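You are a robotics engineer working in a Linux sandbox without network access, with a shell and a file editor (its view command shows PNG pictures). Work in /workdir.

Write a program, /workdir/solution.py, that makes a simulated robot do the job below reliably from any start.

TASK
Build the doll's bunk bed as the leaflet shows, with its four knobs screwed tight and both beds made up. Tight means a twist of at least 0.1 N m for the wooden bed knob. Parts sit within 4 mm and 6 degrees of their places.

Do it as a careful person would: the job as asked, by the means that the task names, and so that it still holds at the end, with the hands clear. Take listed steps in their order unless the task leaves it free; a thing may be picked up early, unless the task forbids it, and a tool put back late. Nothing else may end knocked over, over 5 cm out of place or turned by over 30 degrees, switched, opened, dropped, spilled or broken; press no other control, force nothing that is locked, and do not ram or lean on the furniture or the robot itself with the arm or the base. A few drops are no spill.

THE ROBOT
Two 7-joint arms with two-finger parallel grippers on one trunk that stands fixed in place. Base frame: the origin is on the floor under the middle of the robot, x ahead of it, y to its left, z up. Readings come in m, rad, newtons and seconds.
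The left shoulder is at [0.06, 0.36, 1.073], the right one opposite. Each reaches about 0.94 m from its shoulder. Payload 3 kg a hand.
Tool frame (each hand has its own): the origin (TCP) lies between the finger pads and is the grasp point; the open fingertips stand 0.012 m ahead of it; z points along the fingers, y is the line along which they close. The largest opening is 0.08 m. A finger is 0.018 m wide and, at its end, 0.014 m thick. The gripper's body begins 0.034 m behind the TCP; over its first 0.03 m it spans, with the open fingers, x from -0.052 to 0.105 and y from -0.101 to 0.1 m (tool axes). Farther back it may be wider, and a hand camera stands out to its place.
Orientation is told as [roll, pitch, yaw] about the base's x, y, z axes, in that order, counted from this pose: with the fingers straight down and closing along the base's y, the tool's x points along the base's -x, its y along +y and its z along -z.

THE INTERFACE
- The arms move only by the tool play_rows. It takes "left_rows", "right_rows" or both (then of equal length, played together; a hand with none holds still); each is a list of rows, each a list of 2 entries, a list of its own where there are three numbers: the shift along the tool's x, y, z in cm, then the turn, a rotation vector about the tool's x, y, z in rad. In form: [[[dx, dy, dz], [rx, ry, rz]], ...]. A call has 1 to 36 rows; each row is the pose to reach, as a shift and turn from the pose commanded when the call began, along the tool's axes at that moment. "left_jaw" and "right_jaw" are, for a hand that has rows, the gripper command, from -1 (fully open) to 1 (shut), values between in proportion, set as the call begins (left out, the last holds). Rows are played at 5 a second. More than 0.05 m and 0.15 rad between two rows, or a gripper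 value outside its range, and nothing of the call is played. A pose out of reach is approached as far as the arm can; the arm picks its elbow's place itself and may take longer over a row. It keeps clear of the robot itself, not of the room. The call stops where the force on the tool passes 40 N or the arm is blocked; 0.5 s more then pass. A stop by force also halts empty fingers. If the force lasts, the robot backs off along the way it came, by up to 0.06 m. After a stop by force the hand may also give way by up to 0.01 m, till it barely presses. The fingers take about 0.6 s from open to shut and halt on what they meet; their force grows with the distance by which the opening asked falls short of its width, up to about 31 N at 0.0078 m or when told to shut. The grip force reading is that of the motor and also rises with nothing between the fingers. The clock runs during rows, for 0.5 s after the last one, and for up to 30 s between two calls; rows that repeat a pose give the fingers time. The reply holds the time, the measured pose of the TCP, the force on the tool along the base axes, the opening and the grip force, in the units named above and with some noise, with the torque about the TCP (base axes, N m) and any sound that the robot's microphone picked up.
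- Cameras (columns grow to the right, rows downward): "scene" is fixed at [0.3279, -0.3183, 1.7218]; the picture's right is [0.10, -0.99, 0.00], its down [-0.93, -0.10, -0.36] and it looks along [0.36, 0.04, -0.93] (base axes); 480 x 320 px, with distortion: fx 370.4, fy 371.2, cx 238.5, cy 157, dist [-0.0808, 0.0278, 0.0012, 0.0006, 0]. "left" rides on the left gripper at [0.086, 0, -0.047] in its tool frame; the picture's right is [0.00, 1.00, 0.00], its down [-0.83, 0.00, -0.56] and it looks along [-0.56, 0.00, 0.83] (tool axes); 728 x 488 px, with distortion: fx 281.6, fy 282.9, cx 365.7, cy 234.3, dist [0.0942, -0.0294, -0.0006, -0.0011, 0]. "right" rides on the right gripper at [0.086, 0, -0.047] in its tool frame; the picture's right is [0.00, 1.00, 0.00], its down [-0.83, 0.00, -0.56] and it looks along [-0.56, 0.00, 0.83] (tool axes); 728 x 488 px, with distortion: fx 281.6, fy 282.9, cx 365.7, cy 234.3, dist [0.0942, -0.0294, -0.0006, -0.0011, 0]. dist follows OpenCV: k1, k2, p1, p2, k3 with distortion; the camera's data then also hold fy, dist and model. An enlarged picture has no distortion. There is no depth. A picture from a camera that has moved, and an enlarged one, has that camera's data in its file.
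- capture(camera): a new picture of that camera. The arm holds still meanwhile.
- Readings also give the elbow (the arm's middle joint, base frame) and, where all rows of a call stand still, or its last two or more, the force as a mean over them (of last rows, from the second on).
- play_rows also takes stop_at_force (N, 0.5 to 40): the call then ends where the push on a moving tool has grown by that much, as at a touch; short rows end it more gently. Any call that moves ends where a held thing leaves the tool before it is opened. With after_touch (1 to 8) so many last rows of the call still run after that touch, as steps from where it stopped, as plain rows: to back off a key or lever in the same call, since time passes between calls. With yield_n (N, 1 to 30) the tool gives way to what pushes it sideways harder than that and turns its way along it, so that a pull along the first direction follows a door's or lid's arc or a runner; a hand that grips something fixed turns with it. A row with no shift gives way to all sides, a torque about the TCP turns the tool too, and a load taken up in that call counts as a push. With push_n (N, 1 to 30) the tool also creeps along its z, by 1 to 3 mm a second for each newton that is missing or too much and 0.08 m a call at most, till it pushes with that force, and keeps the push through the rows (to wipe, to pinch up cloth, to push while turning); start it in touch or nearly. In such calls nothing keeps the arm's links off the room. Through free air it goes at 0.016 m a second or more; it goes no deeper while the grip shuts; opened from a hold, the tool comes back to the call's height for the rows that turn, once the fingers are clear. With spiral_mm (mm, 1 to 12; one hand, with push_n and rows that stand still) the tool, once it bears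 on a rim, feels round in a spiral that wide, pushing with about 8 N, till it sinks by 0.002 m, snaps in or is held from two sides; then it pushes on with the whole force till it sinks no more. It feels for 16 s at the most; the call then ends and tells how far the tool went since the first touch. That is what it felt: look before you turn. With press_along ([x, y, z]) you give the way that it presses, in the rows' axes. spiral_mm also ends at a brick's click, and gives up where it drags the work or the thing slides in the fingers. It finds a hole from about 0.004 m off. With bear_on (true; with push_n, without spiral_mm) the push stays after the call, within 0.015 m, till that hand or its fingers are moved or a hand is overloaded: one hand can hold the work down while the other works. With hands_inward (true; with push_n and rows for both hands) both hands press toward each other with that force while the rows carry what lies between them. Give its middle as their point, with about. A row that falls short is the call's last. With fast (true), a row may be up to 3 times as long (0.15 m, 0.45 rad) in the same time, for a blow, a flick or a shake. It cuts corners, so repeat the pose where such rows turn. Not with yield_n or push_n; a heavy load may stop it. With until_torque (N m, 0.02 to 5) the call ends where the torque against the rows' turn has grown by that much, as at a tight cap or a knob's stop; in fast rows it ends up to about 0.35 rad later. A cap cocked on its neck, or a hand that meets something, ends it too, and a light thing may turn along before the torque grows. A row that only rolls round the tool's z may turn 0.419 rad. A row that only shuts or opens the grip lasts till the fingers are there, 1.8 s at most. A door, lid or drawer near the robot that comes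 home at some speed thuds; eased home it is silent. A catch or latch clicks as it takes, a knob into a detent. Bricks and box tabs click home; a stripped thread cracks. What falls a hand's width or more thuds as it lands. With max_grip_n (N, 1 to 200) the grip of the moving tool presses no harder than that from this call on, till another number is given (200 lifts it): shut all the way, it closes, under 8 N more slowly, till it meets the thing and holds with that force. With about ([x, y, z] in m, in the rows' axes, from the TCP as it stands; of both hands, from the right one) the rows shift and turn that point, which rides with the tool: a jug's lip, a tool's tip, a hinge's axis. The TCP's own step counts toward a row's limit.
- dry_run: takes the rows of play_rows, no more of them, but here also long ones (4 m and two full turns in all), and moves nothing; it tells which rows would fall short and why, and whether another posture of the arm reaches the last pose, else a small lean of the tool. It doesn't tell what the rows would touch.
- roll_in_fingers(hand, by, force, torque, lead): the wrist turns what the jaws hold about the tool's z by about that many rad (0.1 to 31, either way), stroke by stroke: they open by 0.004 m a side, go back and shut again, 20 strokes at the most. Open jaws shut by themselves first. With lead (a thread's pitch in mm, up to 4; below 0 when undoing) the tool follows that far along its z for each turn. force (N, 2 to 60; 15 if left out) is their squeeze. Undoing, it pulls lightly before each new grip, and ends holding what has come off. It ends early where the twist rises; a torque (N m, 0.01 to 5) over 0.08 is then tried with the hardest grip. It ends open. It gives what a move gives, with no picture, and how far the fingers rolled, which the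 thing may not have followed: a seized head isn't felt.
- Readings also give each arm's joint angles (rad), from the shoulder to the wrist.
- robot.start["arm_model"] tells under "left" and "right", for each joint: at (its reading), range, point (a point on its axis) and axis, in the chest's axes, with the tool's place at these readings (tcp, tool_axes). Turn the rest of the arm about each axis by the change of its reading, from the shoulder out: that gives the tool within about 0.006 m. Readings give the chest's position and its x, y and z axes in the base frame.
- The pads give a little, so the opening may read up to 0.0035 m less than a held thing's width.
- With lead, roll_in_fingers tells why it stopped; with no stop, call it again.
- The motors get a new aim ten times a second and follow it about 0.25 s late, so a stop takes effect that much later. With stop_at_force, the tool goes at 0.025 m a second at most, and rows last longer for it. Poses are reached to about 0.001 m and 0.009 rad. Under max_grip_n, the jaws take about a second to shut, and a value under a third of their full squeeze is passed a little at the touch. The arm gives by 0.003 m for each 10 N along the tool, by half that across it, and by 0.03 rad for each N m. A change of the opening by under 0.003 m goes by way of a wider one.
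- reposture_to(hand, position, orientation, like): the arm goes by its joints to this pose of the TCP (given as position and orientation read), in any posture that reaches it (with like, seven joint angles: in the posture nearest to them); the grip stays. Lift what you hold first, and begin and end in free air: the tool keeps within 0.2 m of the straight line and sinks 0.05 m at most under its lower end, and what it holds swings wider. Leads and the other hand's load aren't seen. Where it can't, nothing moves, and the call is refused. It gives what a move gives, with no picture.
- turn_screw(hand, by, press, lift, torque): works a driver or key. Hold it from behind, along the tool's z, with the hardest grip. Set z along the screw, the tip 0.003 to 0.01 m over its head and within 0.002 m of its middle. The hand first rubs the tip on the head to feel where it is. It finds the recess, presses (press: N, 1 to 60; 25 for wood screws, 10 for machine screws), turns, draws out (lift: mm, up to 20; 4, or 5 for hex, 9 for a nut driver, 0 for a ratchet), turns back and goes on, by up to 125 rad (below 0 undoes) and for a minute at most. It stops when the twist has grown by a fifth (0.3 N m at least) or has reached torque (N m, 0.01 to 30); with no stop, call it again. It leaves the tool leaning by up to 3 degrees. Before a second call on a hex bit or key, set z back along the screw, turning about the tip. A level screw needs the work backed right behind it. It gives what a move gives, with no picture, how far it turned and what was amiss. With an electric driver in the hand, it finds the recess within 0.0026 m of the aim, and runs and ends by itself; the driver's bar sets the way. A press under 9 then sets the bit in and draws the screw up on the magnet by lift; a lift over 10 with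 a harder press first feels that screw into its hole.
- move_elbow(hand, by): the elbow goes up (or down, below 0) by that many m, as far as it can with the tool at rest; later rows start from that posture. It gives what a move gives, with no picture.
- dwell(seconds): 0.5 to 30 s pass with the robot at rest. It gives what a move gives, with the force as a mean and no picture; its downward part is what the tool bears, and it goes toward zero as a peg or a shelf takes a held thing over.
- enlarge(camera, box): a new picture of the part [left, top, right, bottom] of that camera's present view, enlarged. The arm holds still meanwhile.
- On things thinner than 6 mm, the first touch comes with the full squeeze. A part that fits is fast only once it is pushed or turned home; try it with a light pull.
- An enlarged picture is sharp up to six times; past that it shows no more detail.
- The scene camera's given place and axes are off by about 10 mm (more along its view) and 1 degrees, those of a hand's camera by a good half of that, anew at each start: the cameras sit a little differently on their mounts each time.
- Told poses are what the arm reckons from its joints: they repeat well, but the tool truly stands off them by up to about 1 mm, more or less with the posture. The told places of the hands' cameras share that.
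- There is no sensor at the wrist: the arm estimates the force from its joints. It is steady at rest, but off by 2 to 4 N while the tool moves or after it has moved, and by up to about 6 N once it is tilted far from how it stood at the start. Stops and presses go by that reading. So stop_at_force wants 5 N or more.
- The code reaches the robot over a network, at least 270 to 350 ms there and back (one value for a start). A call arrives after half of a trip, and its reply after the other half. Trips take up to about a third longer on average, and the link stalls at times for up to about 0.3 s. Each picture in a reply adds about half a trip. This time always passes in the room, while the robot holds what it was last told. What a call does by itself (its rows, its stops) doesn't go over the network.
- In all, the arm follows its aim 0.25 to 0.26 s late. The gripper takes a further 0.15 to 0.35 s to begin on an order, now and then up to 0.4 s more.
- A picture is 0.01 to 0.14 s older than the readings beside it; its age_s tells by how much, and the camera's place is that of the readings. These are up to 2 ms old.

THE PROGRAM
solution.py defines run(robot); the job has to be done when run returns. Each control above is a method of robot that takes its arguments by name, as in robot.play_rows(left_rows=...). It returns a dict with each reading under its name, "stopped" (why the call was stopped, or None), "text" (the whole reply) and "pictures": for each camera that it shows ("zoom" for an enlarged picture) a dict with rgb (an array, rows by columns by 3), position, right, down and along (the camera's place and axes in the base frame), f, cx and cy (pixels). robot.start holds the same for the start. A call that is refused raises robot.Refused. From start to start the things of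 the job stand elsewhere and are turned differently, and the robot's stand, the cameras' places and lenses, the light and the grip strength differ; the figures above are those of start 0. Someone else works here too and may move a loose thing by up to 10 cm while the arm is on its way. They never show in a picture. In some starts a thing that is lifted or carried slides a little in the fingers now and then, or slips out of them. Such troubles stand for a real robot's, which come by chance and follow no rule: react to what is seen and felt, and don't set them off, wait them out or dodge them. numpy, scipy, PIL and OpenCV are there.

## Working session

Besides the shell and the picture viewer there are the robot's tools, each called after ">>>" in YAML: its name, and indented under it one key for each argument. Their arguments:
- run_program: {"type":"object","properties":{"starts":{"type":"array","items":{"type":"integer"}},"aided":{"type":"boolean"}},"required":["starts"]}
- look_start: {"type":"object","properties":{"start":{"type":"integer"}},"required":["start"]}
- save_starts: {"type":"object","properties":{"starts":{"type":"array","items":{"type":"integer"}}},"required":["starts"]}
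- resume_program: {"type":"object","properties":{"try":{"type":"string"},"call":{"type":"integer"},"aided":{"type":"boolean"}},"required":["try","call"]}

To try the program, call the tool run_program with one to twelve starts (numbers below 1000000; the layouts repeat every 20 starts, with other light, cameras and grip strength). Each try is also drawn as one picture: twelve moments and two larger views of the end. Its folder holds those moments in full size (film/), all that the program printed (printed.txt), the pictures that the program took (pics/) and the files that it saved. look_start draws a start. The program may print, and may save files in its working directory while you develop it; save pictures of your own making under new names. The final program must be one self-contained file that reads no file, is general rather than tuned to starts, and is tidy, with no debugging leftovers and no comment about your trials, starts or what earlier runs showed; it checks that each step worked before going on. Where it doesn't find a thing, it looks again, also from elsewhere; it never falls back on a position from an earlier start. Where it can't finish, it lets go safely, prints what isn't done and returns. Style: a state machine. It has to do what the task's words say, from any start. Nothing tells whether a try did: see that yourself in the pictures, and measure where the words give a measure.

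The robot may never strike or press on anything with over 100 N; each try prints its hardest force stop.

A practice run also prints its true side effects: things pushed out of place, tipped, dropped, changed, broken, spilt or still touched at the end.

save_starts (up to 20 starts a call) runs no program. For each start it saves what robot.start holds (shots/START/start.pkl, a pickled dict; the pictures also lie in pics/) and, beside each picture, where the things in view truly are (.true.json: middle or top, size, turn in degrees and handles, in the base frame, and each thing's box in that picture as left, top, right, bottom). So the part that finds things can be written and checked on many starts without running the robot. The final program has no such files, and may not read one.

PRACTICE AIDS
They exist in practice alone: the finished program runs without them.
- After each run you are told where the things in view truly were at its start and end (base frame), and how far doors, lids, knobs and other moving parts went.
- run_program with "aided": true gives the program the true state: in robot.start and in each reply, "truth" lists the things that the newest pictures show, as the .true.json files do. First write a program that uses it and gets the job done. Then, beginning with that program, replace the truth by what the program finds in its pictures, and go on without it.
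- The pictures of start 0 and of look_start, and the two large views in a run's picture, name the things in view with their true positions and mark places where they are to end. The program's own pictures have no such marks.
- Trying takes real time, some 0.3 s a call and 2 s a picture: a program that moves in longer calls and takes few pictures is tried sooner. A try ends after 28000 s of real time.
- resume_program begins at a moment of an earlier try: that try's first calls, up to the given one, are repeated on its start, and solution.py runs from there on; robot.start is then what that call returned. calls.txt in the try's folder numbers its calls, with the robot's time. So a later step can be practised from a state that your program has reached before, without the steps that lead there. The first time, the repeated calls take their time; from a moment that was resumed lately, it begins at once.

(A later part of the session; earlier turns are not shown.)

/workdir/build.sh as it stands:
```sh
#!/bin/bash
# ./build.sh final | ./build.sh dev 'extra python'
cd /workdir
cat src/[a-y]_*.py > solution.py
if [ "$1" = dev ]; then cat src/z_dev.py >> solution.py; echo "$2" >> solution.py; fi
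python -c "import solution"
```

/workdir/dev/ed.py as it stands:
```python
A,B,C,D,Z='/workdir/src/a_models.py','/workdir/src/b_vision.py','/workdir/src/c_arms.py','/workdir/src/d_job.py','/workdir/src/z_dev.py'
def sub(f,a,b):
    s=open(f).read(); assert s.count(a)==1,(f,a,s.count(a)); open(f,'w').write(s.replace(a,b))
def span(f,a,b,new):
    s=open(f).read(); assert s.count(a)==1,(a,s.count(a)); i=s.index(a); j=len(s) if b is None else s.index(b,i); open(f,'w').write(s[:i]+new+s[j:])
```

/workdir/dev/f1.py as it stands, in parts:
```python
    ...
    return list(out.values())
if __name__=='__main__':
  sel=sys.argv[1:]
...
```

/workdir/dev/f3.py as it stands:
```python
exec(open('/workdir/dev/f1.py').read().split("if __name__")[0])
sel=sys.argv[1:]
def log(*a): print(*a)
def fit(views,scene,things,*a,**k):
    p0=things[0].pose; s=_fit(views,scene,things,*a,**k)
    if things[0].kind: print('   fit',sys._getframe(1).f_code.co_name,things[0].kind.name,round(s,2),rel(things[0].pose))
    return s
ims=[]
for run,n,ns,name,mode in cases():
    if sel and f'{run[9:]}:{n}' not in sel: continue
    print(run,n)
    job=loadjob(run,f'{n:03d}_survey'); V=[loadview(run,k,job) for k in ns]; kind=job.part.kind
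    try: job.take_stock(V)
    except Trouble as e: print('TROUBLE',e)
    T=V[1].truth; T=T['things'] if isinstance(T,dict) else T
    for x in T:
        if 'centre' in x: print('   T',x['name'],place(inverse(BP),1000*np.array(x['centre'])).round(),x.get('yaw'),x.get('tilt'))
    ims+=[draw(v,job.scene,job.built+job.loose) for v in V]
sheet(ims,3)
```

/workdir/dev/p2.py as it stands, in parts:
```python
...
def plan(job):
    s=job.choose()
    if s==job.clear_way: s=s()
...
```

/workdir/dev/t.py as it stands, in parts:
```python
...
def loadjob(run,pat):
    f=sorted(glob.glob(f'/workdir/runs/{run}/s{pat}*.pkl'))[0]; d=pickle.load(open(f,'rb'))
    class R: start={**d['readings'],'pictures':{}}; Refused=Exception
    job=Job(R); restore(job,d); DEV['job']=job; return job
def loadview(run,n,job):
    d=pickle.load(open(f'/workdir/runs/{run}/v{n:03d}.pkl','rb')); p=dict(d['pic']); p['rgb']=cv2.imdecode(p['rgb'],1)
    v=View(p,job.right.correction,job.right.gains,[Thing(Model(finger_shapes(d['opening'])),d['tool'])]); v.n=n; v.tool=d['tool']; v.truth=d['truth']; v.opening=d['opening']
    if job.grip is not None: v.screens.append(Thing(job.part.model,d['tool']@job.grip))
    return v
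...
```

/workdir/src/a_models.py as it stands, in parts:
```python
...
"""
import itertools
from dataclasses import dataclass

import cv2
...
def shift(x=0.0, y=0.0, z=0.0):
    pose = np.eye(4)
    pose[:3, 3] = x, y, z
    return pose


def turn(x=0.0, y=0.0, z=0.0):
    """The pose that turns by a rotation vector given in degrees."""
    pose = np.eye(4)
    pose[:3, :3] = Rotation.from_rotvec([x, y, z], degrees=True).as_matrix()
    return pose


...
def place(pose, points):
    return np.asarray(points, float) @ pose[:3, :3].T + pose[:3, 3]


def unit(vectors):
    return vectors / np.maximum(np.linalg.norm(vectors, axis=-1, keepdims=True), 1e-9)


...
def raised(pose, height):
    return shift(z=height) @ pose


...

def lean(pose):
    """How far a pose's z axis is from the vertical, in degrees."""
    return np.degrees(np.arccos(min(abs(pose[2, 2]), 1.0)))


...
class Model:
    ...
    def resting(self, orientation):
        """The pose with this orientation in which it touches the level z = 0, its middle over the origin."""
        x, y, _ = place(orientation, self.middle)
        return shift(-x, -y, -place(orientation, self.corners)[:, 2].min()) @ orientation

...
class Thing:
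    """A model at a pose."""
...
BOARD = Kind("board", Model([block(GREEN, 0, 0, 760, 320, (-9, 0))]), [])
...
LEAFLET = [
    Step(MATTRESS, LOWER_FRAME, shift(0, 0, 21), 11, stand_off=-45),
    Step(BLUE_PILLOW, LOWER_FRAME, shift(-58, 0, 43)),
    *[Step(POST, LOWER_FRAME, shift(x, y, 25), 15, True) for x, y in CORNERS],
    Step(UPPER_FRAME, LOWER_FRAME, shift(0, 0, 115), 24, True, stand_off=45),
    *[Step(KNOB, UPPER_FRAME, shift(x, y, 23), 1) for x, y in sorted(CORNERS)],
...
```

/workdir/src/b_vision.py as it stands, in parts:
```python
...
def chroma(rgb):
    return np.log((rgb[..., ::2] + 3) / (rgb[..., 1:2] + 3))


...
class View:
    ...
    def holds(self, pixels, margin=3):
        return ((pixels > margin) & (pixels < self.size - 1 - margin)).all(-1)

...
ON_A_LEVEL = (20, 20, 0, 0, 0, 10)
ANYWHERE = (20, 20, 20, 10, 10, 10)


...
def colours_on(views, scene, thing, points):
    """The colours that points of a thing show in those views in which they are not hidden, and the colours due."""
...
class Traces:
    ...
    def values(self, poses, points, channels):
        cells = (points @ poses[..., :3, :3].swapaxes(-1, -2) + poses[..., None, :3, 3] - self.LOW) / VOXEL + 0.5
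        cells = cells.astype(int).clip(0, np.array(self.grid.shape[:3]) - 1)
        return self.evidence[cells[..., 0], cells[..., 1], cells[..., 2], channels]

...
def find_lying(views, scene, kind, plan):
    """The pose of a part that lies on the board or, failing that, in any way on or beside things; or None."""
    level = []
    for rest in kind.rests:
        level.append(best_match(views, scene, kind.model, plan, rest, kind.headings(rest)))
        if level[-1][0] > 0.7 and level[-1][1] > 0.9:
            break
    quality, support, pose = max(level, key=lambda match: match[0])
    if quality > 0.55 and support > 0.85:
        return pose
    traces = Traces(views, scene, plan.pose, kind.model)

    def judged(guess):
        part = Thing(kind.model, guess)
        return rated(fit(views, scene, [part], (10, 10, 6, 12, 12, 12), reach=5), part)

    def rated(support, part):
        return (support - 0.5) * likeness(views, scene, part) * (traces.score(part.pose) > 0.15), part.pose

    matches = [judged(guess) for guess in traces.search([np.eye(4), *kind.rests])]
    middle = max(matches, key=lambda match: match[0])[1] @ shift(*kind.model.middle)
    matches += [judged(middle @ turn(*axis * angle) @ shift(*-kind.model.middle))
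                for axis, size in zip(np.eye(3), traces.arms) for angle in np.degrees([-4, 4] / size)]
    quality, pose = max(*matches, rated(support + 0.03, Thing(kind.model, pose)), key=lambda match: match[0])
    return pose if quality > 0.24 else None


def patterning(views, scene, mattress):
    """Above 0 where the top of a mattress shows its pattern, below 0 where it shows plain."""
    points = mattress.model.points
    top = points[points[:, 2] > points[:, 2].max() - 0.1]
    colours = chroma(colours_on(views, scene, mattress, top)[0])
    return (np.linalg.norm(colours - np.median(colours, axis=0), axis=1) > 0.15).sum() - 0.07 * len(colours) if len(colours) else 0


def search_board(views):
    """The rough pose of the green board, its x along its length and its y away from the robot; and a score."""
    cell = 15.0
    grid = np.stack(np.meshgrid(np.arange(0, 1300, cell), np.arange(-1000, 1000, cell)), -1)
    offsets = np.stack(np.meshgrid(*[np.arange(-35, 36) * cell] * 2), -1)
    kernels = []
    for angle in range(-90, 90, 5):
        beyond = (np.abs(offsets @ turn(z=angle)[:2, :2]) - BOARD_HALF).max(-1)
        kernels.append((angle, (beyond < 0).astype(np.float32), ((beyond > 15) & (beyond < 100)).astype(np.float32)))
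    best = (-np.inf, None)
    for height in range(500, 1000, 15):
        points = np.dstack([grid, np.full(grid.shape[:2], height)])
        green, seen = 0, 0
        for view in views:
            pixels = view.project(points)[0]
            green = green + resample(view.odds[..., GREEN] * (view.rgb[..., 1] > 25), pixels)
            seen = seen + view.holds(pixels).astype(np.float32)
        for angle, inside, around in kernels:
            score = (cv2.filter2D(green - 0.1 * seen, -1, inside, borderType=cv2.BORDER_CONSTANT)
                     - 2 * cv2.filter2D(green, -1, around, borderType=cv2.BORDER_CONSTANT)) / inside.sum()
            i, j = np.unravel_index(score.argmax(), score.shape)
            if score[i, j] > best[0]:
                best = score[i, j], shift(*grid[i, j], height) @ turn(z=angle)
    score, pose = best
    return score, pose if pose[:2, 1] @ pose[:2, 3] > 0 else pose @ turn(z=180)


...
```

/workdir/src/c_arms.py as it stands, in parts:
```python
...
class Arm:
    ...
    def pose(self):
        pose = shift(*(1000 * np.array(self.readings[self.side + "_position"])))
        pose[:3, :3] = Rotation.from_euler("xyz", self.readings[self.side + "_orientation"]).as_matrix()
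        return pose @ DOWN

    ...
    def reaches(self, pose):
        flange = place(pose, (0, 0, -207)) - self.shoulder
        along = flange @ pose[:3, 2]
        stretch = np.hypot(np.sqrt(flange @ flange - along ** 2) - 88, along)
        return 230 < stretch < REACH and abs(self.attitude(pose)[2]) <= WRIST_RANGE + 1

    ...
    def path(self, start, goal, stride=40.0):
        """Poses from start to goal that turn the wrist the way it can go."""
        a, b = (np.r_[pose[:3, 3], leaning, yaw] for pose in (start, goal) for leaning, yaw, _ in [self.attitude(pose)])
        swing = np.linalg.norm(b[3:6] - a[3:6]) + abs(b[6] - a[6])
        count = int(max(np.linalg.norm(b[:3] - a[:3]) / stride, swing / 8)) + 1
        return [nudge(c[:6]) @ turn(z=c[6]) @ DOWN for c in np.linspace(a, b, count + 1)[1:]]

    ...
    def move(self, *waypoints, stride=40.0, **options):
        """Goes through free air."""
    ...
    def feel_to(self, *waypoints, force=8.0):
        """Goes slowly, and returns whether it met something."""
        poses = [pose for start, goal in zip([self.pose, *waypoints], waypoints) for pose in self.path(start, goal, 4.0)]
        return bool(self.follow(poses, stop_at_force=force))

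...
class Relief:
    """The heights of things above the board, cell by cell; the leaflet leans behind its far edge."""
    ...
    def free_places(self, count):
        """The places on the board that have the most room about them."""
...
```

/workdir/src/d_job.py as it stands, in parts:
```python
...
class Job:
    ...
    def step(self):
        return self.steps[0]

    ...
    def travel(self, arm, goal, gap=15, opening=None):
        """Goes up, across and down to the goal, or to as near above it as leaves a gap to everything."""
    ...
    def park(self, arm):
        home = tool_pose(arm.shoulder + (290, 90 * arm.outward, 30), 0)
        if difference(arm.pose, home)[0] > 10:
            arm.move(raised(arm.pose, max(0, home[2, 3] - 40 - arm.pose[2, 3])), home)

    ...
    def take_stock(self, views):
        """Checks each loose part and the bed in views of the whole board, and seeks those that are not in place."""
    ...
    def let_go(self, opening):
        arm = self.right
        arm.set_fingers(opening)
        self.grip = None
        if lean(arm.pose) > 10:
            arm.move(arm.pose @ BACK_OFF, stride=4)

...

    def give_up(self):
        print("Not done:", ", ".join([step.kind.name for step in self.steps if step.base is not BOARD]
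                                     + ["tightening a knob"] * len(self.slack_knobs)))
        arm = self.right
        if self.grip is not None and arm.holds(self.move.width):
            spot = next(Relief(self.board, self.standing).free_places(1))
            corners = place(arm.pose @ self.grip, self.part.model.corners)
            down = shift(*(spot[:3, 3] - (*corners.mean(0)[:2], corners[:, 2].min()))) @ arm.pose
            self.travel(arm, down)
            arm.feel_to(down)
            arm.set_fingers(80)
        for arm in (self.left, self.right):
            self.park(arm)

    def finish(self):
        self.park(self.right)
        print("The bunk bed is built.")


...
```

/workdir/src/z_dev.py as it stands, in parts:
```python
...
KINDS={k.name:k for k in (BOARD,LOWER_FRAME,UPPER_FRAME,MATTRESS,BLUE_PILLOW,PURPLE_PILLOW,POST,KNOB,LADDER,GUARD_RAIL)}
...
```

View /workdir/pics/m1.png

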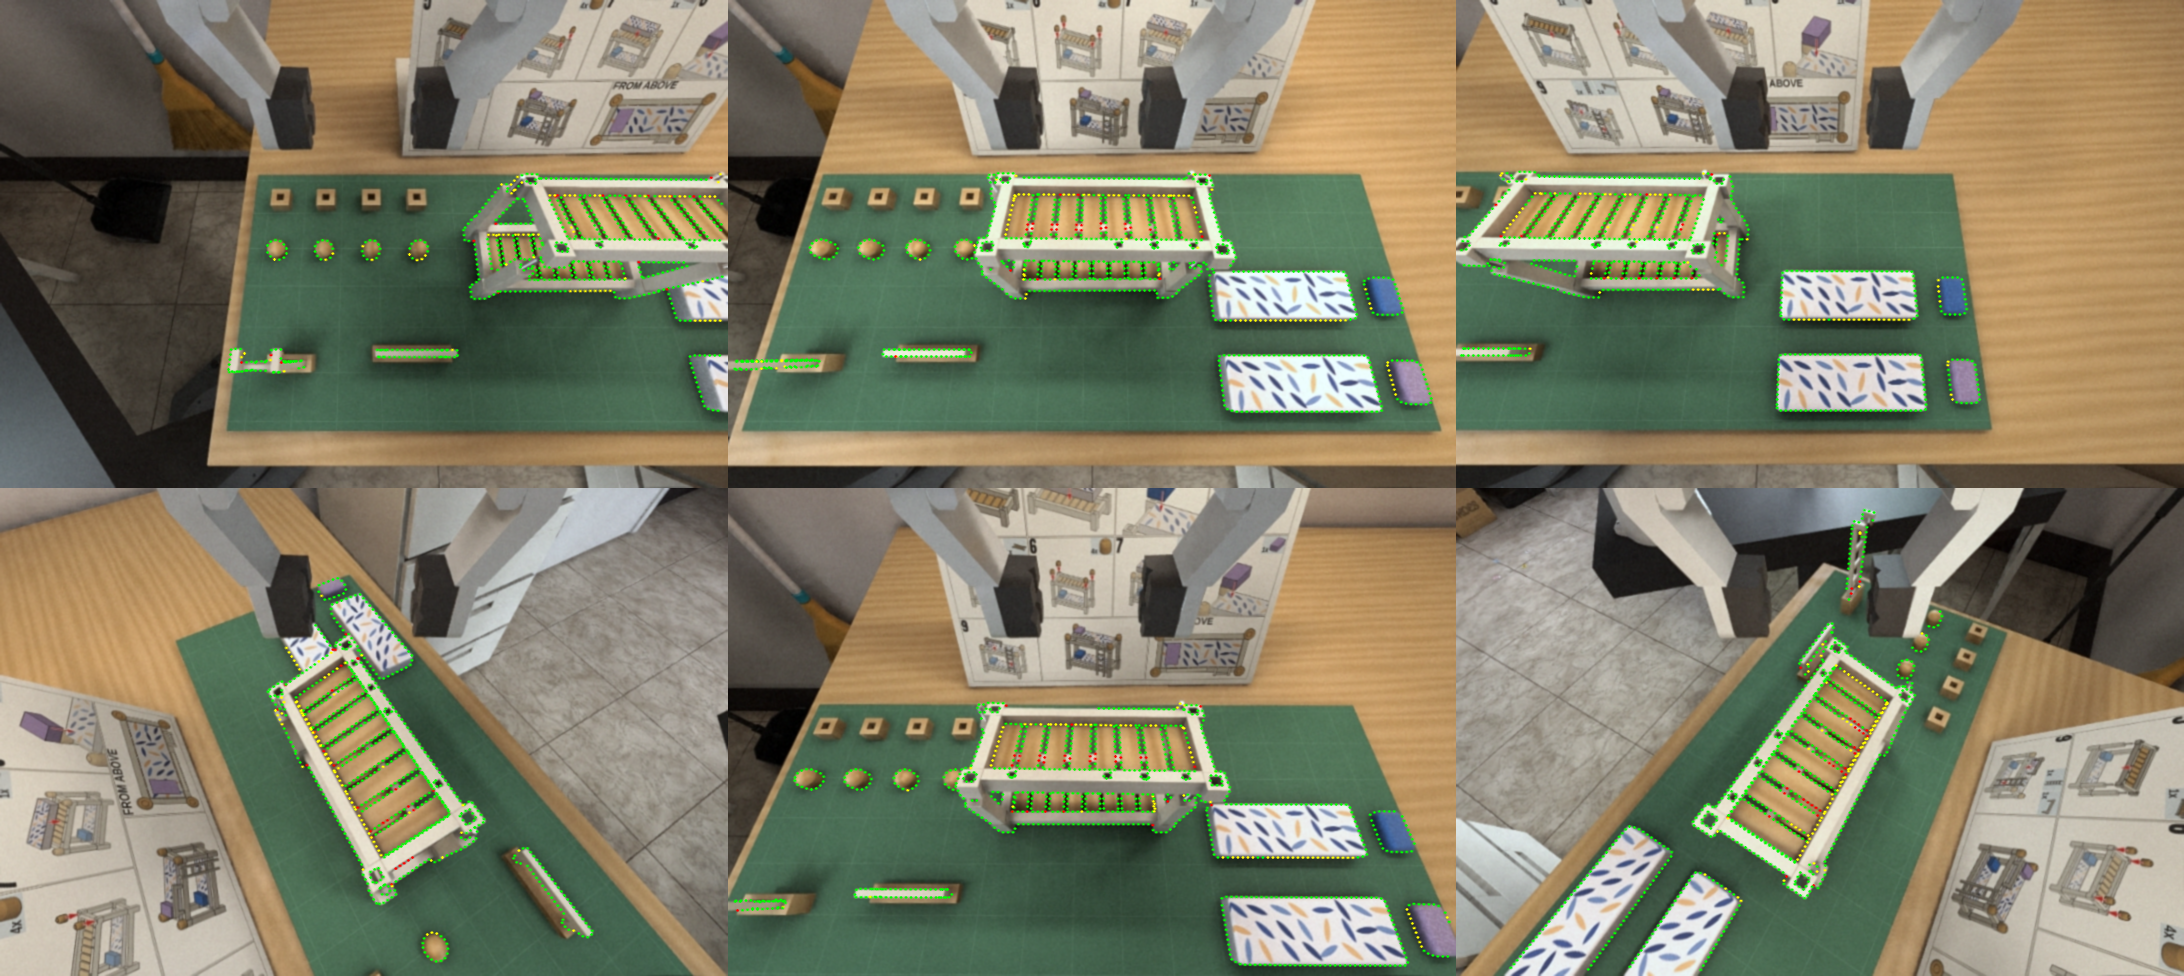

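```bash
cd /workdir && python dev/f3.py 12:77 8:80 | cut -c1-150
```

```text
022_start12 77
   fit follow_bed lower frame 0.56 [ 1.32 30.06 -0.24  0.    0.   -0.62]
   fit follow_bed lower frame 0.56 [ 1.32 30.07 -0.24  0.    0.   -0.62]
      match composite 0.42 0.56 [ 1.33 30.06 -0.19  0.    0.   -0.61]
   fit follow_part mattress 0.95 [ 225.91 -109.28   -0.19    0.      0.      0.08]
   fit follow_part mattress 0.9 [226.16 -15.11  -0.19   0.     0.    -0.  ]
   fit follow_part blue pillow 0.87 [ 353.56  -14.02   -0.19   -0.     -0.   -179.97]
   fit follow_part purple pillow 0.86 [ 352.64 -109.12   -0.19    0.      0.    179.52]
   fit follow_part guard rail 0.98 [-174.41  -79.2     1.81   -0.     -0.   -179.83]
   fit follow_part ladder 0.96 [-309.82  -84.51   -0.19    0.      0.      0.11]
   fit follow_part knob 0.8 [-159.69   45.66   -0.19    0.      0.     12.58]
   fit follow_part knob 0.82 [-219.91   45.74   -0.19    0.      0.     -0.64]
   fit follow_part knob 0.75 [-279.76   45.91   -0.19    0.      0.     -0.24]
   fit follow_part knob 0.76 [-339.69   45.88   -0.19    0.      0.     -0.82]
      match upper frame 0.71 0.93 [258.05 105.88  -0.19   0.     0.     3.39]
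      lying upper frame [258.05 105.88  -0.19   0.     0.     3.39]
   fit follow_part upper frame 0.93 [258.05 105.88  -0.19   0.     0.     3.39]
      match knob 0.58 0.75 [-279.77   45.91   -0.19    0.      0.      0.33]
      match knob 0.54 0.7 [-338.5    35.66   11.01  -69.17   69.36   69.17]
      match knob 0.51 0.74 [-336.95   43.32   20.21   -0.95  180.      0.  ]
      lying knob [-341.93   47.19   -0.32    4.7    13.73  -23.45]
   fit follow_part knob 0.92 [-341.98   47.18   -0.32    4.68   13.73  -23.28]
      match knob 0.58 0.75 [-279.77   45.91   -0.19    0.      0.      0.33]
      match knob 0.5 0.64 [-279.27   35.4    11.01  -68.55   69.75   68.55]
      match knob 0.49 0.68 [-276.53   43.97   20.21  -22.11  178.64    0.  ]
      lying knob None
   fit follow_bed lower frame 0.57 [ 1.33 30.05 -0.24  0.    0.   -0.62]
   fit follow_bed lower frame 0.57 [ 1.33 30.06 -0.24  0.    0.   -0.62]
      match composite 0.42 0.57 [ 1.33 30.06 -0.19  0.    0.   -0.61]
TROUBLE the bed is not to be seen
   T upper bunk frame [257. 105.   8.] -42.0 0
   T bed post [-88.  -8.  82.] -46.0 0
   T bed post [ 89. -10.  82.] -46.0 0
   T bed post [-87.  68.  82.] -46.0 0
   T bed post [90. 65. 82.] -45.0 0
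   T doll mattress [225. -16.  11.] -45.0 0
   T blue doll pillow [352. -15.   8.] -45.0 0
   T doll mattress [ 225. -111.   11.] -45.0 0
   T purple doll pillow [ 352. -111.    8.] -45.0 0
   T guard rail [-174.  -80.   20.] -45.0 0
   T bunk ladder [-309.  -85.   69.] -45.0 0
   T wooden bed knob [-340.   44.   10.] -45.0 0
   T wooden bed knob [-280.   45.   10.] -45.0 0
   T wooden bed knob [-220.   45.   10.] -45.0 0
   T wooden bed knob [-159.   45.   10.] -45.0 0
   T lower bunk frame [ 1. 29. 20.] -46.0 0
022_start8 80
   fit follow_bed lower frame 0.44 [-0.39 29.15  1.06  0.    0.    0.01]
   fit follow_bed lower frame 0.44 [-0.39 29.15  1.06  0.    0.    0.01]
      match composite 0.27 0.38 [256.82  89.29   0.75   0.     0.    -0.04]
   fit follow_part upper frame 0.88 [259.97  94.27   0.75   0.     0.     0.03]
   fit follow_part mattress 0.93 [ 224.82 -111.18    0.75    0.      0.     -0.01]
   fit follow_part purple pillow 0.91 [ 351.34 -111.39    0.75    0.      0.    179.9 ]
   fit follow_part guard rail 0.96 [-175.12  -81.24    2.75    0.      0.     -0.22]
   fit follow_part post 0.96 [-341.09  114.2     2.75    0.      0.      0.61]
   fit follow_part post 0.93 [-220.12  113.47    2.75    0.      0.     -1.79]
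   fit follow_part post 0.96 [-281.01  114.2     2.75    0.      0.     -1.3 ]
   fit follow_part post 0.93 [-160.71  113.67    2.75    0.      0.     -1.98]
   fit follow_part ladder 0.92 [-310.25  -86.27    0.75    0.      0.     -0.51]
   fit follow_part knob 0.94 [-160.91   44.      0.75    0.      0.     14.22]
   fit follow_part knob 0.92 [-221.52   43.95    0.75    0.      0.     14.32]
   fit follow_part knob 0.89 [-280.47   43.93    0.75    0.      0.      0.07]
   fit follow_part knob 0.91 [-340.69   44.27    0.75    0.      0.     -0.53]
      match blue pillow 0.48 0.73 [367.57 -15.4    0.75   0.     0.     0.49]
      match blue pillow 0.34 0.51 [ 373.58  -14.17   14.75 -127.25    0.06  127.25]
      match blue pillow 0.14 0.24 [352.37 -21.13  22.75  73.32  62.57  62.57]
      lying blue pillow None
   fit follow_bed lower frame 0.44 [-0.39 29.15  1.06  0.    0.    0.01]
   fit follow_bed lower frame 0.44 [-0.39 29.15  1.06  0.    0.    0.01]
      match composite 0.27 0.38 [256.82  89.3    0.75   0.     0.    -0.05]
TROUBLE the bed is not to be seen
   T upper bunk frame [261.  94.   8.] -45.0 0
   T bed post [-340.  115.   59.] -45.0 0
   T bed post [-280.  114.   59.] -45.0 0
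   T bed post [-220.  115.   59.] -45.0 0
   T bed post [-160.  115.   59.] -45.0 0
   T doll mattress [-8. 35. 43.] -45.0 9
   T blue doll pillow [368. -14.   8.] -45.0 0
   T doll mattress [ 225. -111.   11.] -45.0 0
   T purple doll pillow [ 352. -111.    8.] -45.0 0
   T guard rail [-174.  -80.   20.] -45.0 0
   T bunk ladder [-309.  -85.   69.] -45.0 0
   T wooden bed knob [-340.   44.   10.] -45.0 0
   T wooden bed knob [-280.   45.   10.] -45.0 0
   T wooden bed knob [-220.   45.   10.] -45.0 0
   T wooden bed knob [-159.   45.   10.] -45.0 0
   T lower bunk frame [ 0. 29. 20.] -45.0 0
```

View /workdir/pics/m1.png

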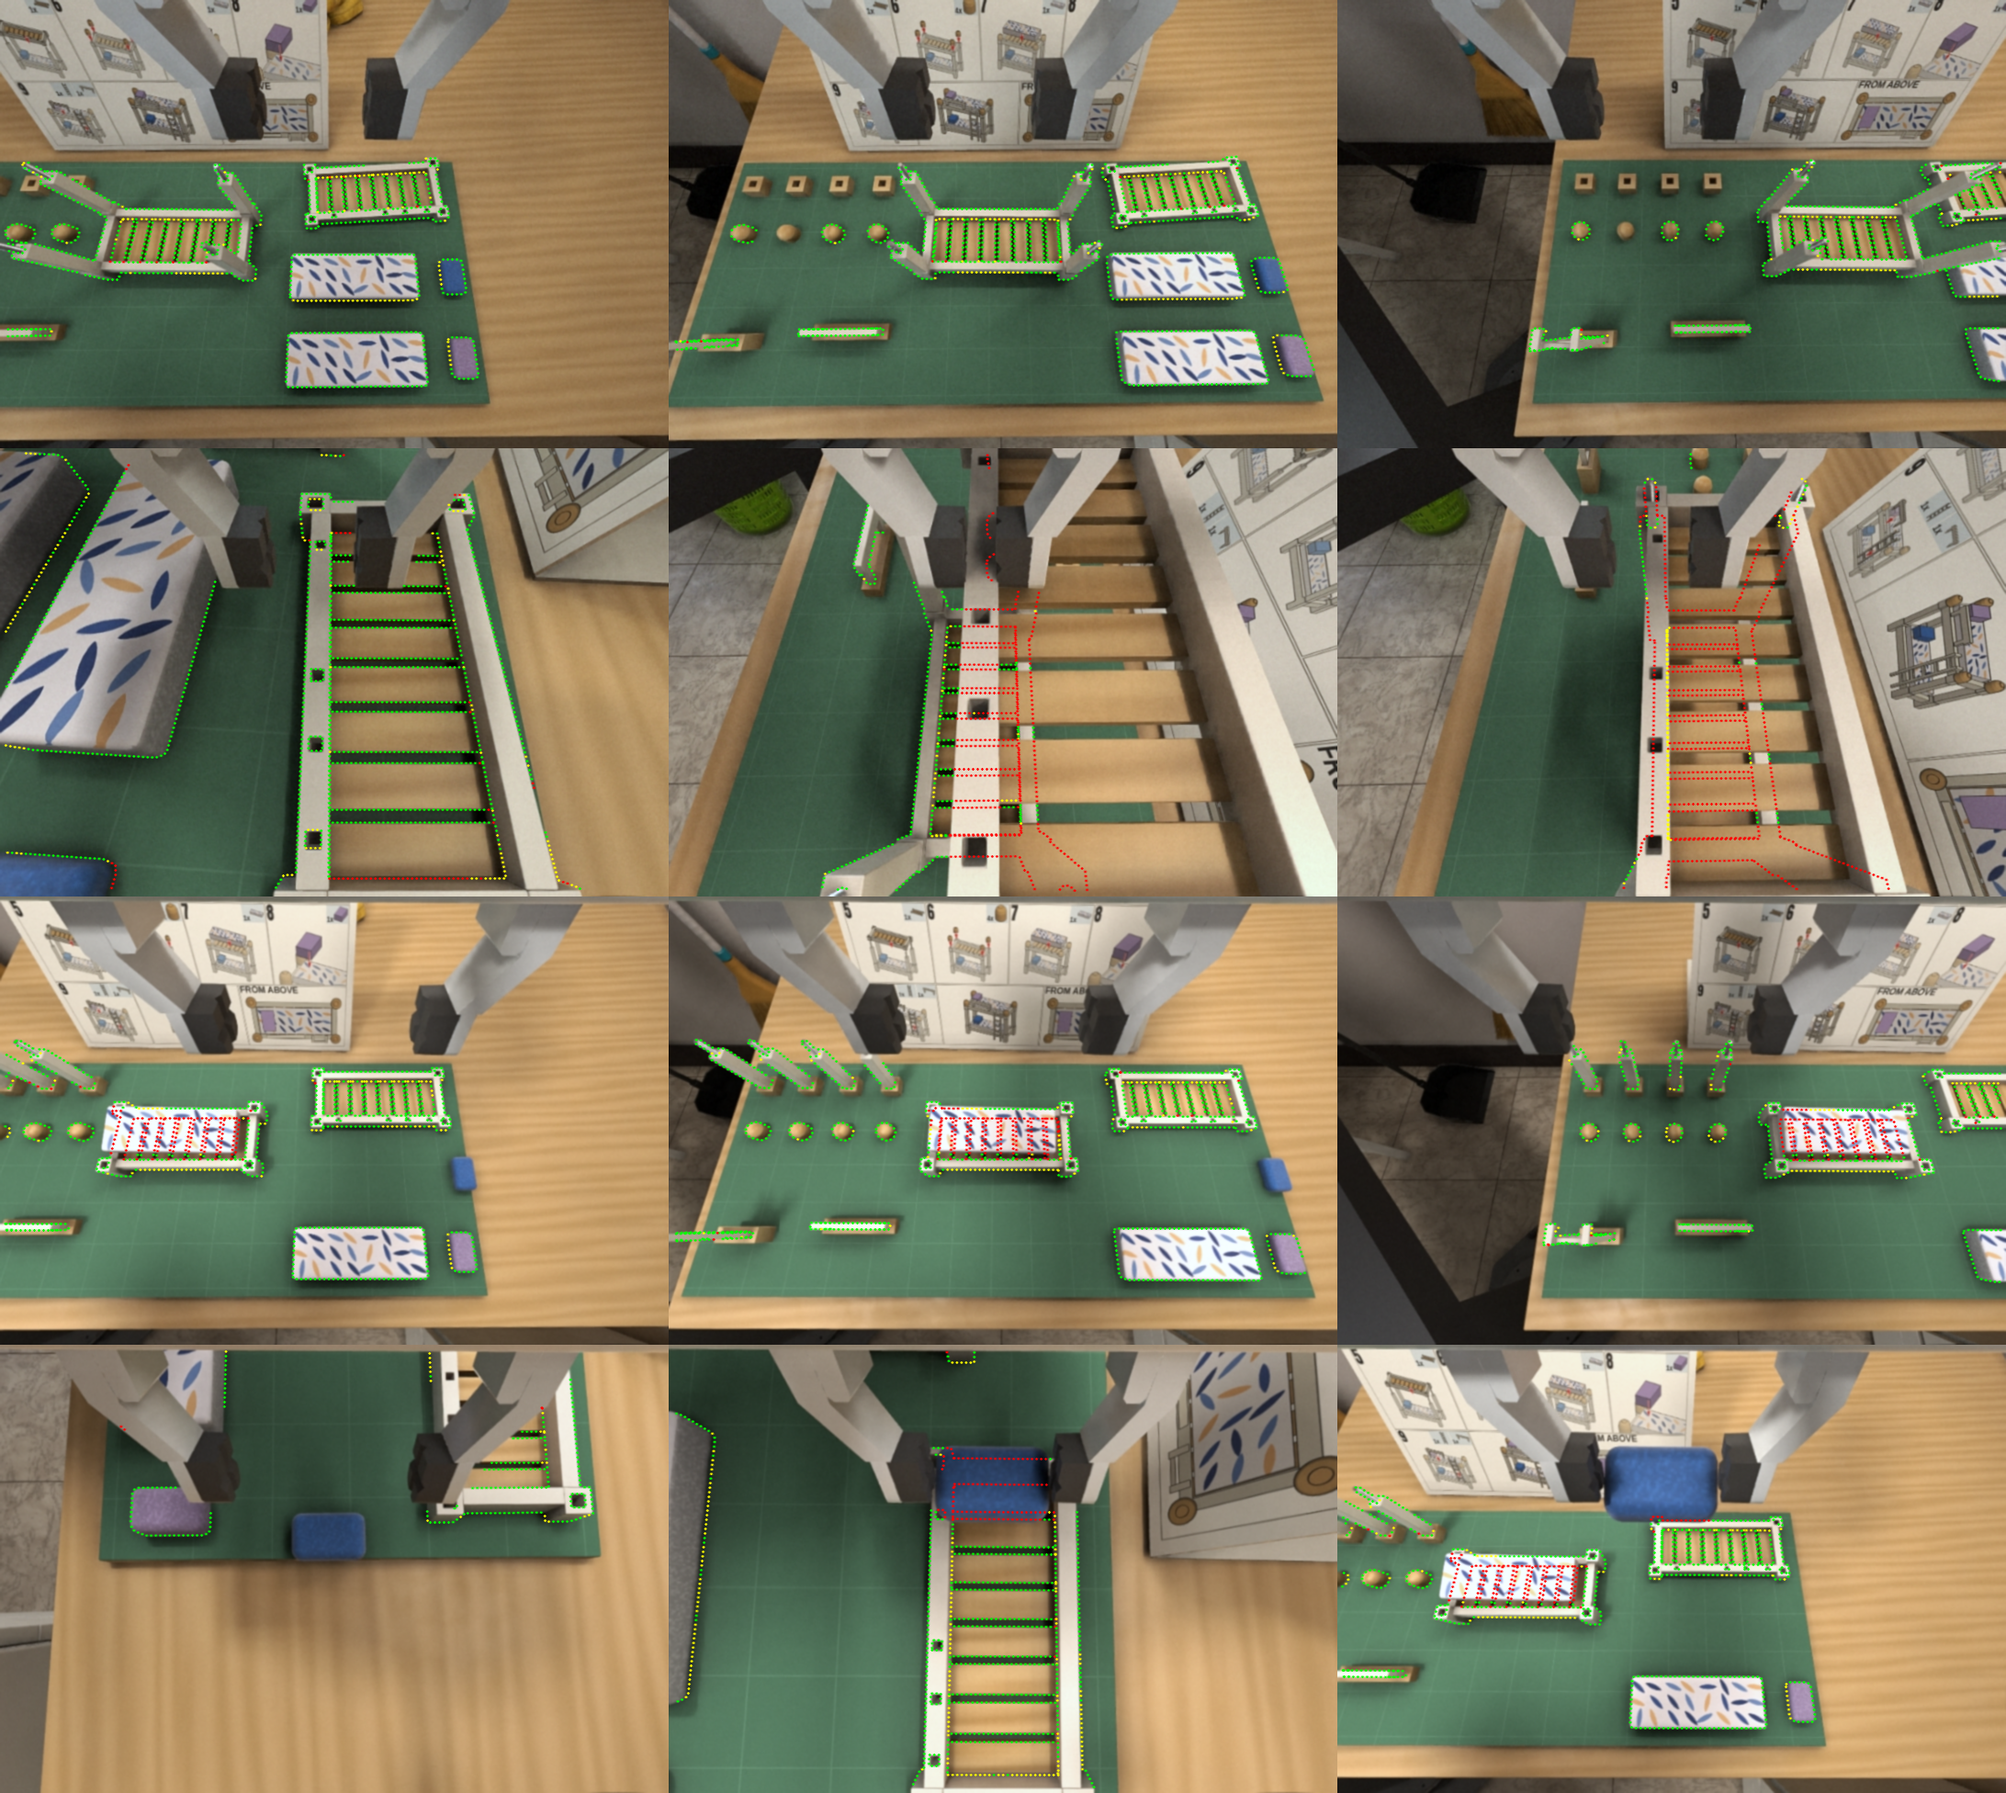

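```bash
cd /workdir && cat > /tmp/e.py <<'EOF'
exec(open('/workdir/dev/ed.py').read())
sub(B,'''    quality, pose = max(*matches, rated(support + 0.03, Thing(kind.model, pose)), key=lambda match: match[0])
    return pose if quality > 0.24 else None
''','''    quality, pose = max(*matches, rated(support + 0.03, Thing(kind.model, pose)), key=lambda match: match[0])
    return settled(kind, pose, plan.pose[2, 3]) if quality > 0.24 else None


def settled(kind, pose, level):
    """The pose in which a part lies on a level, if that is hardly different; otherwise the pose as it is."""
    model = kind.model
    for rest, twin in itertools.product(kind.rests, model.twins):
        lying = shift(*place(pose, model.middle)[:2], level) @ model.resting(
            towards_z((pose @ twin)[:3, :3] @ rest[2, :3]) @ shift(*-pose[:3, 3]) @ pose)
        if np.abs(place(lying, model.corners) - place(pose, model.corners)).max() < 4.5:
            return lying
    return pose
''')
sub(A,'''def lean(pose):''','''def towards_z(direction):
    """The shortest turn that makes a direction point up."""
    axis = np.cross(direction, (0, 0, 1))
    return turn(*unit(axis) * np.degrees(np.arctan2(np.linalg.norm(axis), direction[2]))) if axis.any() else (
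        turn(x=180 * (direction[2] < 0)))


def lean(pose):''')
span(B,'def patterning(','def search_board','''def patterning(views, scene, mattress):
    """Above 0 where the top of a mattress shows its pattern, below 0 where it shows plain."""
    points = mattress.model.points
    colours = chroma(colours_on(views, scene, mattress, points[points[:, 2] > points[:, 2].max() - 0.1])[0])
    if not len(colours):
        return 0
    return (np.linalg.norm(colours - np.median(colours, axis=0), axis=1) > 0.15).sum() - 0.07 * len(colours)


''')
sub(B,'ANYWHERE = (20, 20, 20, 10, 10, 10)\n','')
span(D,'    def give_up(self):','    def finish(self):','''    def put_down(self):
        """Lowers the held part on to a free place, or if the arm gets to none, on to what is under it."""
        arm = self.right
        corners = place(arm.pose @ self.grip, self.part.model.corners)
        foot = *corners.mean(0)[:2], corners[:, 2].min()
        for spot in Relief(self.board, self.standing).free_places(5):
            down = shift(*(spot[:3, 3] - foot)) @ arm.pose
            if arm.reaches(down) and arm.reaches(raised(down, 100)):
                with suppress(Trouble):
                    self.travel(arm, down)
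                break
        height = place(arm.pose @ self.grip, self.part.model.corners)[:, 2].min() - self.board.pose[2, 3]
        arm.feel_to(raised(arm.pose, -height), force=6)
        self.let_go(self.move.opening)

    def give_up(self):
        print("Not done:", ", ".join([step.kind.name for step in self.steps if step.base is not BOARD]
                                     + ["tightening a knob"] * len(self.slack_knobs) or ["the last check"]))
        if self.grip is not None and self.right.holds(self.move.width):
            with suppress(Trouble):
                self.put_down()
        for arm in (self.left, self.right):
            with suppress(Trouble):
                self.park(arm)

''')
sub(A,'import itertools\nfrom dataclasses','import itertools\nfrom contextlib import suppress\nfrom dataclasses')
EOF
python /tmp/e.py && ./build.sh final && cat > dev/f4.py <<'EOF'
exec(open('/workdir/dev/f1.py').read().split("if __name__")[0])
runs=[os.path.basename(r) for p in sys.argv[1:] for r in sorted(glob.glob(f'/workdir/runs/{p}*'))]
M=[]
_b=_bm
def best_match(views,scene,model,plan,*a,**k):
    r=_b(views,scene,model,plan,*a,**k); M.append((next((x.name for x in KINDS.values() if x.model is model),'comp'),round(r[0],2),round(r[1],2))); return r
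_T=Traces
def Traces(*a): M.append(('TRACES',)); return _T(*a)
_p=patterning
def patterning(*a):
    r=_p(*a); M.append(('pat',round(r))); return r
for run in runs:
    fs=sorted(glob.glob(f'/workdir/runs/{run}/s*_choose.pkl'))
    if not fs: print(run,'none'); continue
    n=os.path.basename(fs[0])[1:4]; job=loadjob(run,n+'_choose')
    ns=sorted(int(os.path.basename(f)[1:4]) for f in glob.glob(f'/workdir/runs/{run}/v*.pkl'))[:3]
    V=[loadview(run,k,job) for k in ns]; old=job.loose; job.loose=[]; job.holders=[]; job.steps=list(LEAFLET); M.clear(); t0=time.time()
    try: job.take_stock(V)
    except Trouble as e: print('TROUBLE',e)
    errs=[min((np.abs(place(p.pose@tw,p.model.corners)-place(o.pose,p.model.corners)).max() for o in old if o.kind is p.kind for tw in p.model.twins),default=99) for p in job.loose]
    print(run,round(time.time()-t0),len(job.loose),'maxerr',round(max(errs),1),job.loose[int(np.argmax(errs))].kind.name,'|',' '.join(m[0][:3]+':'+'/'.join(map(str,m[1:])) for m in M).replace('0.','.'))
EOF
(python dev/f4.py 020 > /tmp/o1 2>&1 &  python dev/f4.py 019 > /tmp/o2 2>&1; wait); cat /tmp/o1 /tmp/o2
```

```text
020_start40 14 15 maxerr 22.2 knob | upp:.63/.89 mat:.83/.99 pat:281 pat:0 mat:.78/.97 pat:253 pat:0 blu:.76/.9 pur:.71/.88 pur:.44/.61 pur:.2/.31 com:.73/.96 com:.65/.93 com:.65/.93 com:.65/.94 com:.6/.86 com:.58/.91 kno:.84/.9 kno:.82/.91 kno:.8/.92 kno:.79/.9 kno:.8/.88 kno:.77/.86
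020_start41 12 15 maxerr 0.2 post | upp:.61/.88 mat:.77/.99 pat:257 pat:0 mat:.74/.98 pat:211 pat:0 blu:.76/.9 blu:.54/.72 blu:.24/.39 pur:.71/.87 pur:.51/.71 pur:.28/.42 com:.75/.96 com:.65/.92 com:.64/.94 com:.63/.92 com:.63/.91 com:.59/.93 kno:.87/.93 kno:.84/.94 kno:.82/.92 kno:.81/.92
020_start42 13 15 maxerr 22.2 knob | upp:.68/.94 mat:.8/.99 pat:327 pat:0 mat:.71/.9 mat:.23/.36 mat:.27/.44 pat:333 pat:0 blu:.78/.91 pur:.76/.9 com:.59/.76 com:.68/.93 com:.68/.92 com:.69/.96 com:.64/.93 com:.56/.9 kno:.89/.93 kno:.84/.93 kno:.82/.9 kno:.79/.89 kno:.85/.9
020_start43 12 15 maxerr 20.4 knob | upp:.67/.95 mat:.83/.99 pat:348 pat:0 mat:.76/.99 pat:328 pat:0 blu:.77/.92 pur:.77/.93 com:.75/.97 com:.65/.95 com:.63/.97 com:.61/.89 com:.6/.9 com:.6/.95 kno:.84/.93 kno:.83/.94 kno:.79/.94 kno:.76/.9 kno:.73/.85 kno:.77/.91
020_start44 14 15 maxerr 0.1 post | upp:.65/.94 mat:.86/.99 pat:348 pat:0 mat:.69/.89 mat:.25/.47 mat:.23/.38 pat:369 pat:0 blu:.81/.95 pur:.75/.91 com:.76/.98 com:.69/.95 com:.68/.93 com:.67/.96 com:.66/.95 com:.64/.95 kno:.87/.93 kno:.82/.94 kno:.81/.92 kno:.81/.92
020_start45 13 15 maxerr 22.2 knob | upp:.65/.91 mat:.84/.99 pat:308 pat:0 mat:.79/.98 pat:295 pat:0 blu:.76/.9 pur:.71/.88 pur:.46/.63 pur:.23/.37 com:.72/.94 com:.66/.93 com:.64/.9 com:.66/.94 com:.63/.93 com:.6/.95 kno:.83/.9 kno:.82/.89 kno:.76/.91 kno:.81/.92 kno:.8/.9 kno:.79/.88 kno:.82/.89 kno:.72/.81
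020_start46 13 15 maxerr 0.2 post | upp:.66/.92 mat:.82/.99 pat:319 pat:0 mat:.77/.99 pat:292 pat:0 blu:.79/.93 pur:.75/.91 com:.74/.96 com:.7/.96 com:.67/.91 com:.68/.97 com:.65/.94 com:.6/.95 kno:.87/.93 kno:.82/.92 kno:.79/.93 kno:.78/.89 kno:.77/.87 kno:.75/.87
020_start47 12 15 maxerr 202.3 upper frame | upp:.66/.92 mat:.82/.99 pat:308 pat:0 mat:.78/.99 pat:287 pat:0 blu:.77/.9 pur:.73/.89 pur:.51/.69 pur:.24/.35 com:.69/.93 com:.66/.92 com:.66/.91 com:.66/.96 com:.63/.94 com:.48/.81 kno:.84/.91 kno:.81/.9 kno:.79/.93 kno:.79/.9
020_start48 13 15 maxerr 20.4 knob | upp:.66/.93 mat:.8/.99 pat:284 pat:0 mat:.75/.97 pat:252 pat:0 blu:.81/.95 pur:.71/.86 pur:.51/.7 pur:.26/.38 com:.73/.94 com:.65/.92 com:.64/.89 com:.64/.94 com:.62/.9 com:.57/.91 kno:.81/.88 kno:.81/.87 kno:.79/.88 kno:.8/.92 kno:.79/.91 kno:.77/.85 kno:.77/.84 kno:.79/.88
020_start49 18 15 maxerr 202.3 upper frame | upp:.6/.86 mat:.8/.99 pat:237 pat:0 mat:.71/.95 pat:182 pat:0 blu:.75/.89 blu:.53/.69 blu:.27/.41 pur:.68/.85 pur:.44/.6 pur:.21/.35 TRA: com:.71/.95 com:.63/.9 com:.63/.9 com:.63/.91 com:.58/.84 com:.56/.9 kno:.82/.9 kno:.84/.91 kno:.8/.88 kno:.79/.89 kno:.75/.89 kno:.8/.92 kno:.79/.9 kno:.78/.86 kno:.71/.81
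020_start50 13 15 maxerr 22.2 knob | upp:.67/.94 mat:.8/.99 pat:325 pat:0 mat:.78/.98 pat:297 pat:0 blu:.8/.93 pur:.77/.93 com:.7/.94 com:.69/.95 com:.68/.9 com:.67/.95 com:.64/.94 com:.58/.95 kno:.86/.95 kno:.8/.91 kno:.79/.92 kno:.78/.88 kno:.82/.89 kno:.73/.82
020_start51 24 15 maxerr 22.1 knob | upp:.64/.9 mat:.77/.99 pat:260 pat:0 mat:.75/.99 pat:210 pat:0 blu:.72/.86 blu:.51/.68 blu:.23/.36 pur:.69/.84 pur:.43/.6 pur:.24/.35 TRA: com:.69/.91 com:.64/.9 com:.64/.91 com:.64/.91 com:.64/.9 com:.61/.93 kno:.87/.92 kno:.84/.92 kno:.8/.9 kno:.79/.9 kno:.81/.88 kno:.79/.89
019_start26 14 15 maxerr 22.2 knob | upp:.63/.89 mat:.81/.99 pat:259 pat:0 mat:.71/.93 pat:207 pat:0 blu:.75/.88 blu:.52/.68 blu:.22/.34 pur:.71/.86 pur:.44/.6 pur:.24/.39 com:.74/.94 com:.64/.91 com:.65/.94 com:.62/.91 com:.61/.87 com:.6/.93 kno:.83/.9 kno:.83/.9 kno:.83/.9 kno:.8/.91 kno:.78/.9 kno:.8/.91 kno:.78/.9 kno:.75/.84 kno:.75/.86
019_start27 13 15 maxerr 202.4 upper frame | upp:.66/.92 mat:.82/.99 pat:314 pat:0 mat:.78/.98 pat:269 pat:0 blu:.75/.9 blu:.54/.72 blu:.24/.38 pur:.72/.88 pur:.43/.6 pur:.26/.38 com:.75/.96 com:.68/.96 com:.66/.95 com:.65/.92 com:.67/.95 com:.6/.94 kno:.87/.94 kno:.86/.93 kno:.82/.91 kno:.8/.91
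019_start28 14 15 maxerr 22.2 knob | upp:.67/.95 mat:.85/.99 pat:329 pat:0 mat:.7/.9 mat:.26/.42 mat:.26/.41 pat:306 pat:0 blu:.79/.93 pur:.74/.9 com:.75/.97 com:.65/.93 com:.66/.92 com:.66/.93 com:.65/.93 com:.6/.94 kno:.87/.93 kno:.83/.93 kno:.79/.92 kno:.79/.9 kno:.79/.88 kno:.77/.88
019_start29 11 15 maxerr 0.2 guard rail | upp:.69/.96 mat:.83/.99 pat:340 pat:0 mat:.82/.99 pat:329 pat:0 blu:.79/.92 pur:.75/.91 com:.71/.95 com:.66/.93 com:.66/.9 com:.66/.96 com:.65/.92 com:.58/.94 kno:.84/.91 kno:.84/.92 kno:.82/.94 kno:.81/.9
019_start30 15 15 maxerr 0.2 post | upp:.65/.92 mat:.85/.99 pat:308 pat:0 mat:.68/.86 mat:.25/.4 mat:.22/.37 pat:279 pat:0 blu:.75/.89 blu:.52/.7 blu:.23/.37 pur:.71/.87 pur:.49/.67 pur:.3/.44 com:.76/.98 com:.66/.93 com:.64/.92 com:.64/.92 com:.65/.94 com:.61/.93 kno:.85/.91 kno:.82/.93 kno:.8/.92 kno:.79/.91
019_start31 14 15 maxerr 0.1 post | upp:.7/.96 mat:.84/.99 pat:349 pat:0 mat:.79/.96 pat:337 pat:0 blu:.79/.93 pur:.73/.88 pur:.47/.64 pur:.3/.43 com:.73/.95 com:.67/.94 com:.66/.91 com:.66/.95 com:.65/.94 com:.5/.81 kno:.81/.88 kno:.81/.91 kno:.8/.92 kno:.8/.92 kno:.78/.87 kno:.71/.79 kno:.76/.87
019_start32 13 15 maxerr 1.0 post | upp:.69/.95 mat:.83/.99 pat:325 pat:0 mat:.8/.99 pat:296 pat:0 blu:.77/.91 pur:.81/.97 com:.69/.9 com:.69/.93 com:.69/.95 com:.68/.95 com:.63/.94 com:.63/.97 kno:.88/.95 kno:.83/.93 kno:.82/.91 kno:.81/.93
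019_start33 16 15 maxerr 22.2 knob | upp:.66/.91 mat:.84/.99 pat:327 pat:0 mat:.71/.89 mat:.25/.39 mat:.25/.37 pat:292 pat:0 blu:.73/.86 blu:.48/.65 blu:.27/.43 pur:.72/.88 pur:.39/.53 pur:.27/.39 com:.74/.96 com:.66/.95 com:.64/.9 com:.63/.9 com:.64/.9 com:.59/.93 kno:.81/.9 kno:.87/.94 kno:.81/.9 kno:.83/.91 kno:.8/.92 kno:.78/.89 kno:.78/.87 kno:.74/.84
019_start34 14 15 maxerr 0.1 post | upp:.65/.92 mat:.85/.99 pat:333 pat:0 mat:.7/.87 mat:.26/.41 mat:.24/.37 pat:338 pat:0 blu:.79/.92 pur:.75/.9 pur:.51/.7 pur:.23/.35 com:.74/.97 com:.7/.95 com:.7/.95 com:.67/.96 com:.66/.96 com:.63/.95 kno:.86/.93 kno:.83/.94 kno:.82/.91 kno:.8/.9
019_start35 14 15 maxerr 0.1 guard rail | upp:.65/.91 mat:.84/.99 pat:321 pat:0 mat:.79/.99 pat:331 pat:0 blu:.76/.89 blu:.54/.71 blu:.25/.38 pur:.71/.88 pur:.47/.66 pur:.22/.34 com:.72/.95 com:.69/.96 com:.65/.93 com:.66/.94 com:.62/.89 com:.6/.94 kno:.85/.92 kno:.82/.9 kno:.81/.9 kno:.8/.9
019_start38 15 15 maxerr 0.1 post | upp:.62/.9 mat:.8/.99 pat:262 pat:0 mat:.76/.98 pat:233 pat:0 blu:.75/.89 blu:.56/.74 blu:.2/.31 pur:.72/.88 pur:.46/.64 pur:.18/.29 com:.72/.93 com:.67/.95 com:.65/.92 com:.65/.95 com:.63/.93 com:.6/.93 kno:.84/.92 kno:.83/.93 kno:.8/.89 kno:.8/.87 kno:.73/.83 kno:.79/.88 kno:.78/.87 kno:.73/.83
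019_start39 13 15 maxerr 0.3 post | upp:.63/.89 mat:.8/.99 pat:309 pat:0 mat:.75/.99 pat:256 pat:0 blu:.82/.94 pur:.79/.95 com:.72/.93 com:.64/.91 com:.67/.93 com:.64/.92 com:.62/.89 com:.61/.94 kno:.83/.91 kno:.81/.92 kno:.79/.89 kno:.79/.88 kno:.77/.87 kno:.79/.91
```

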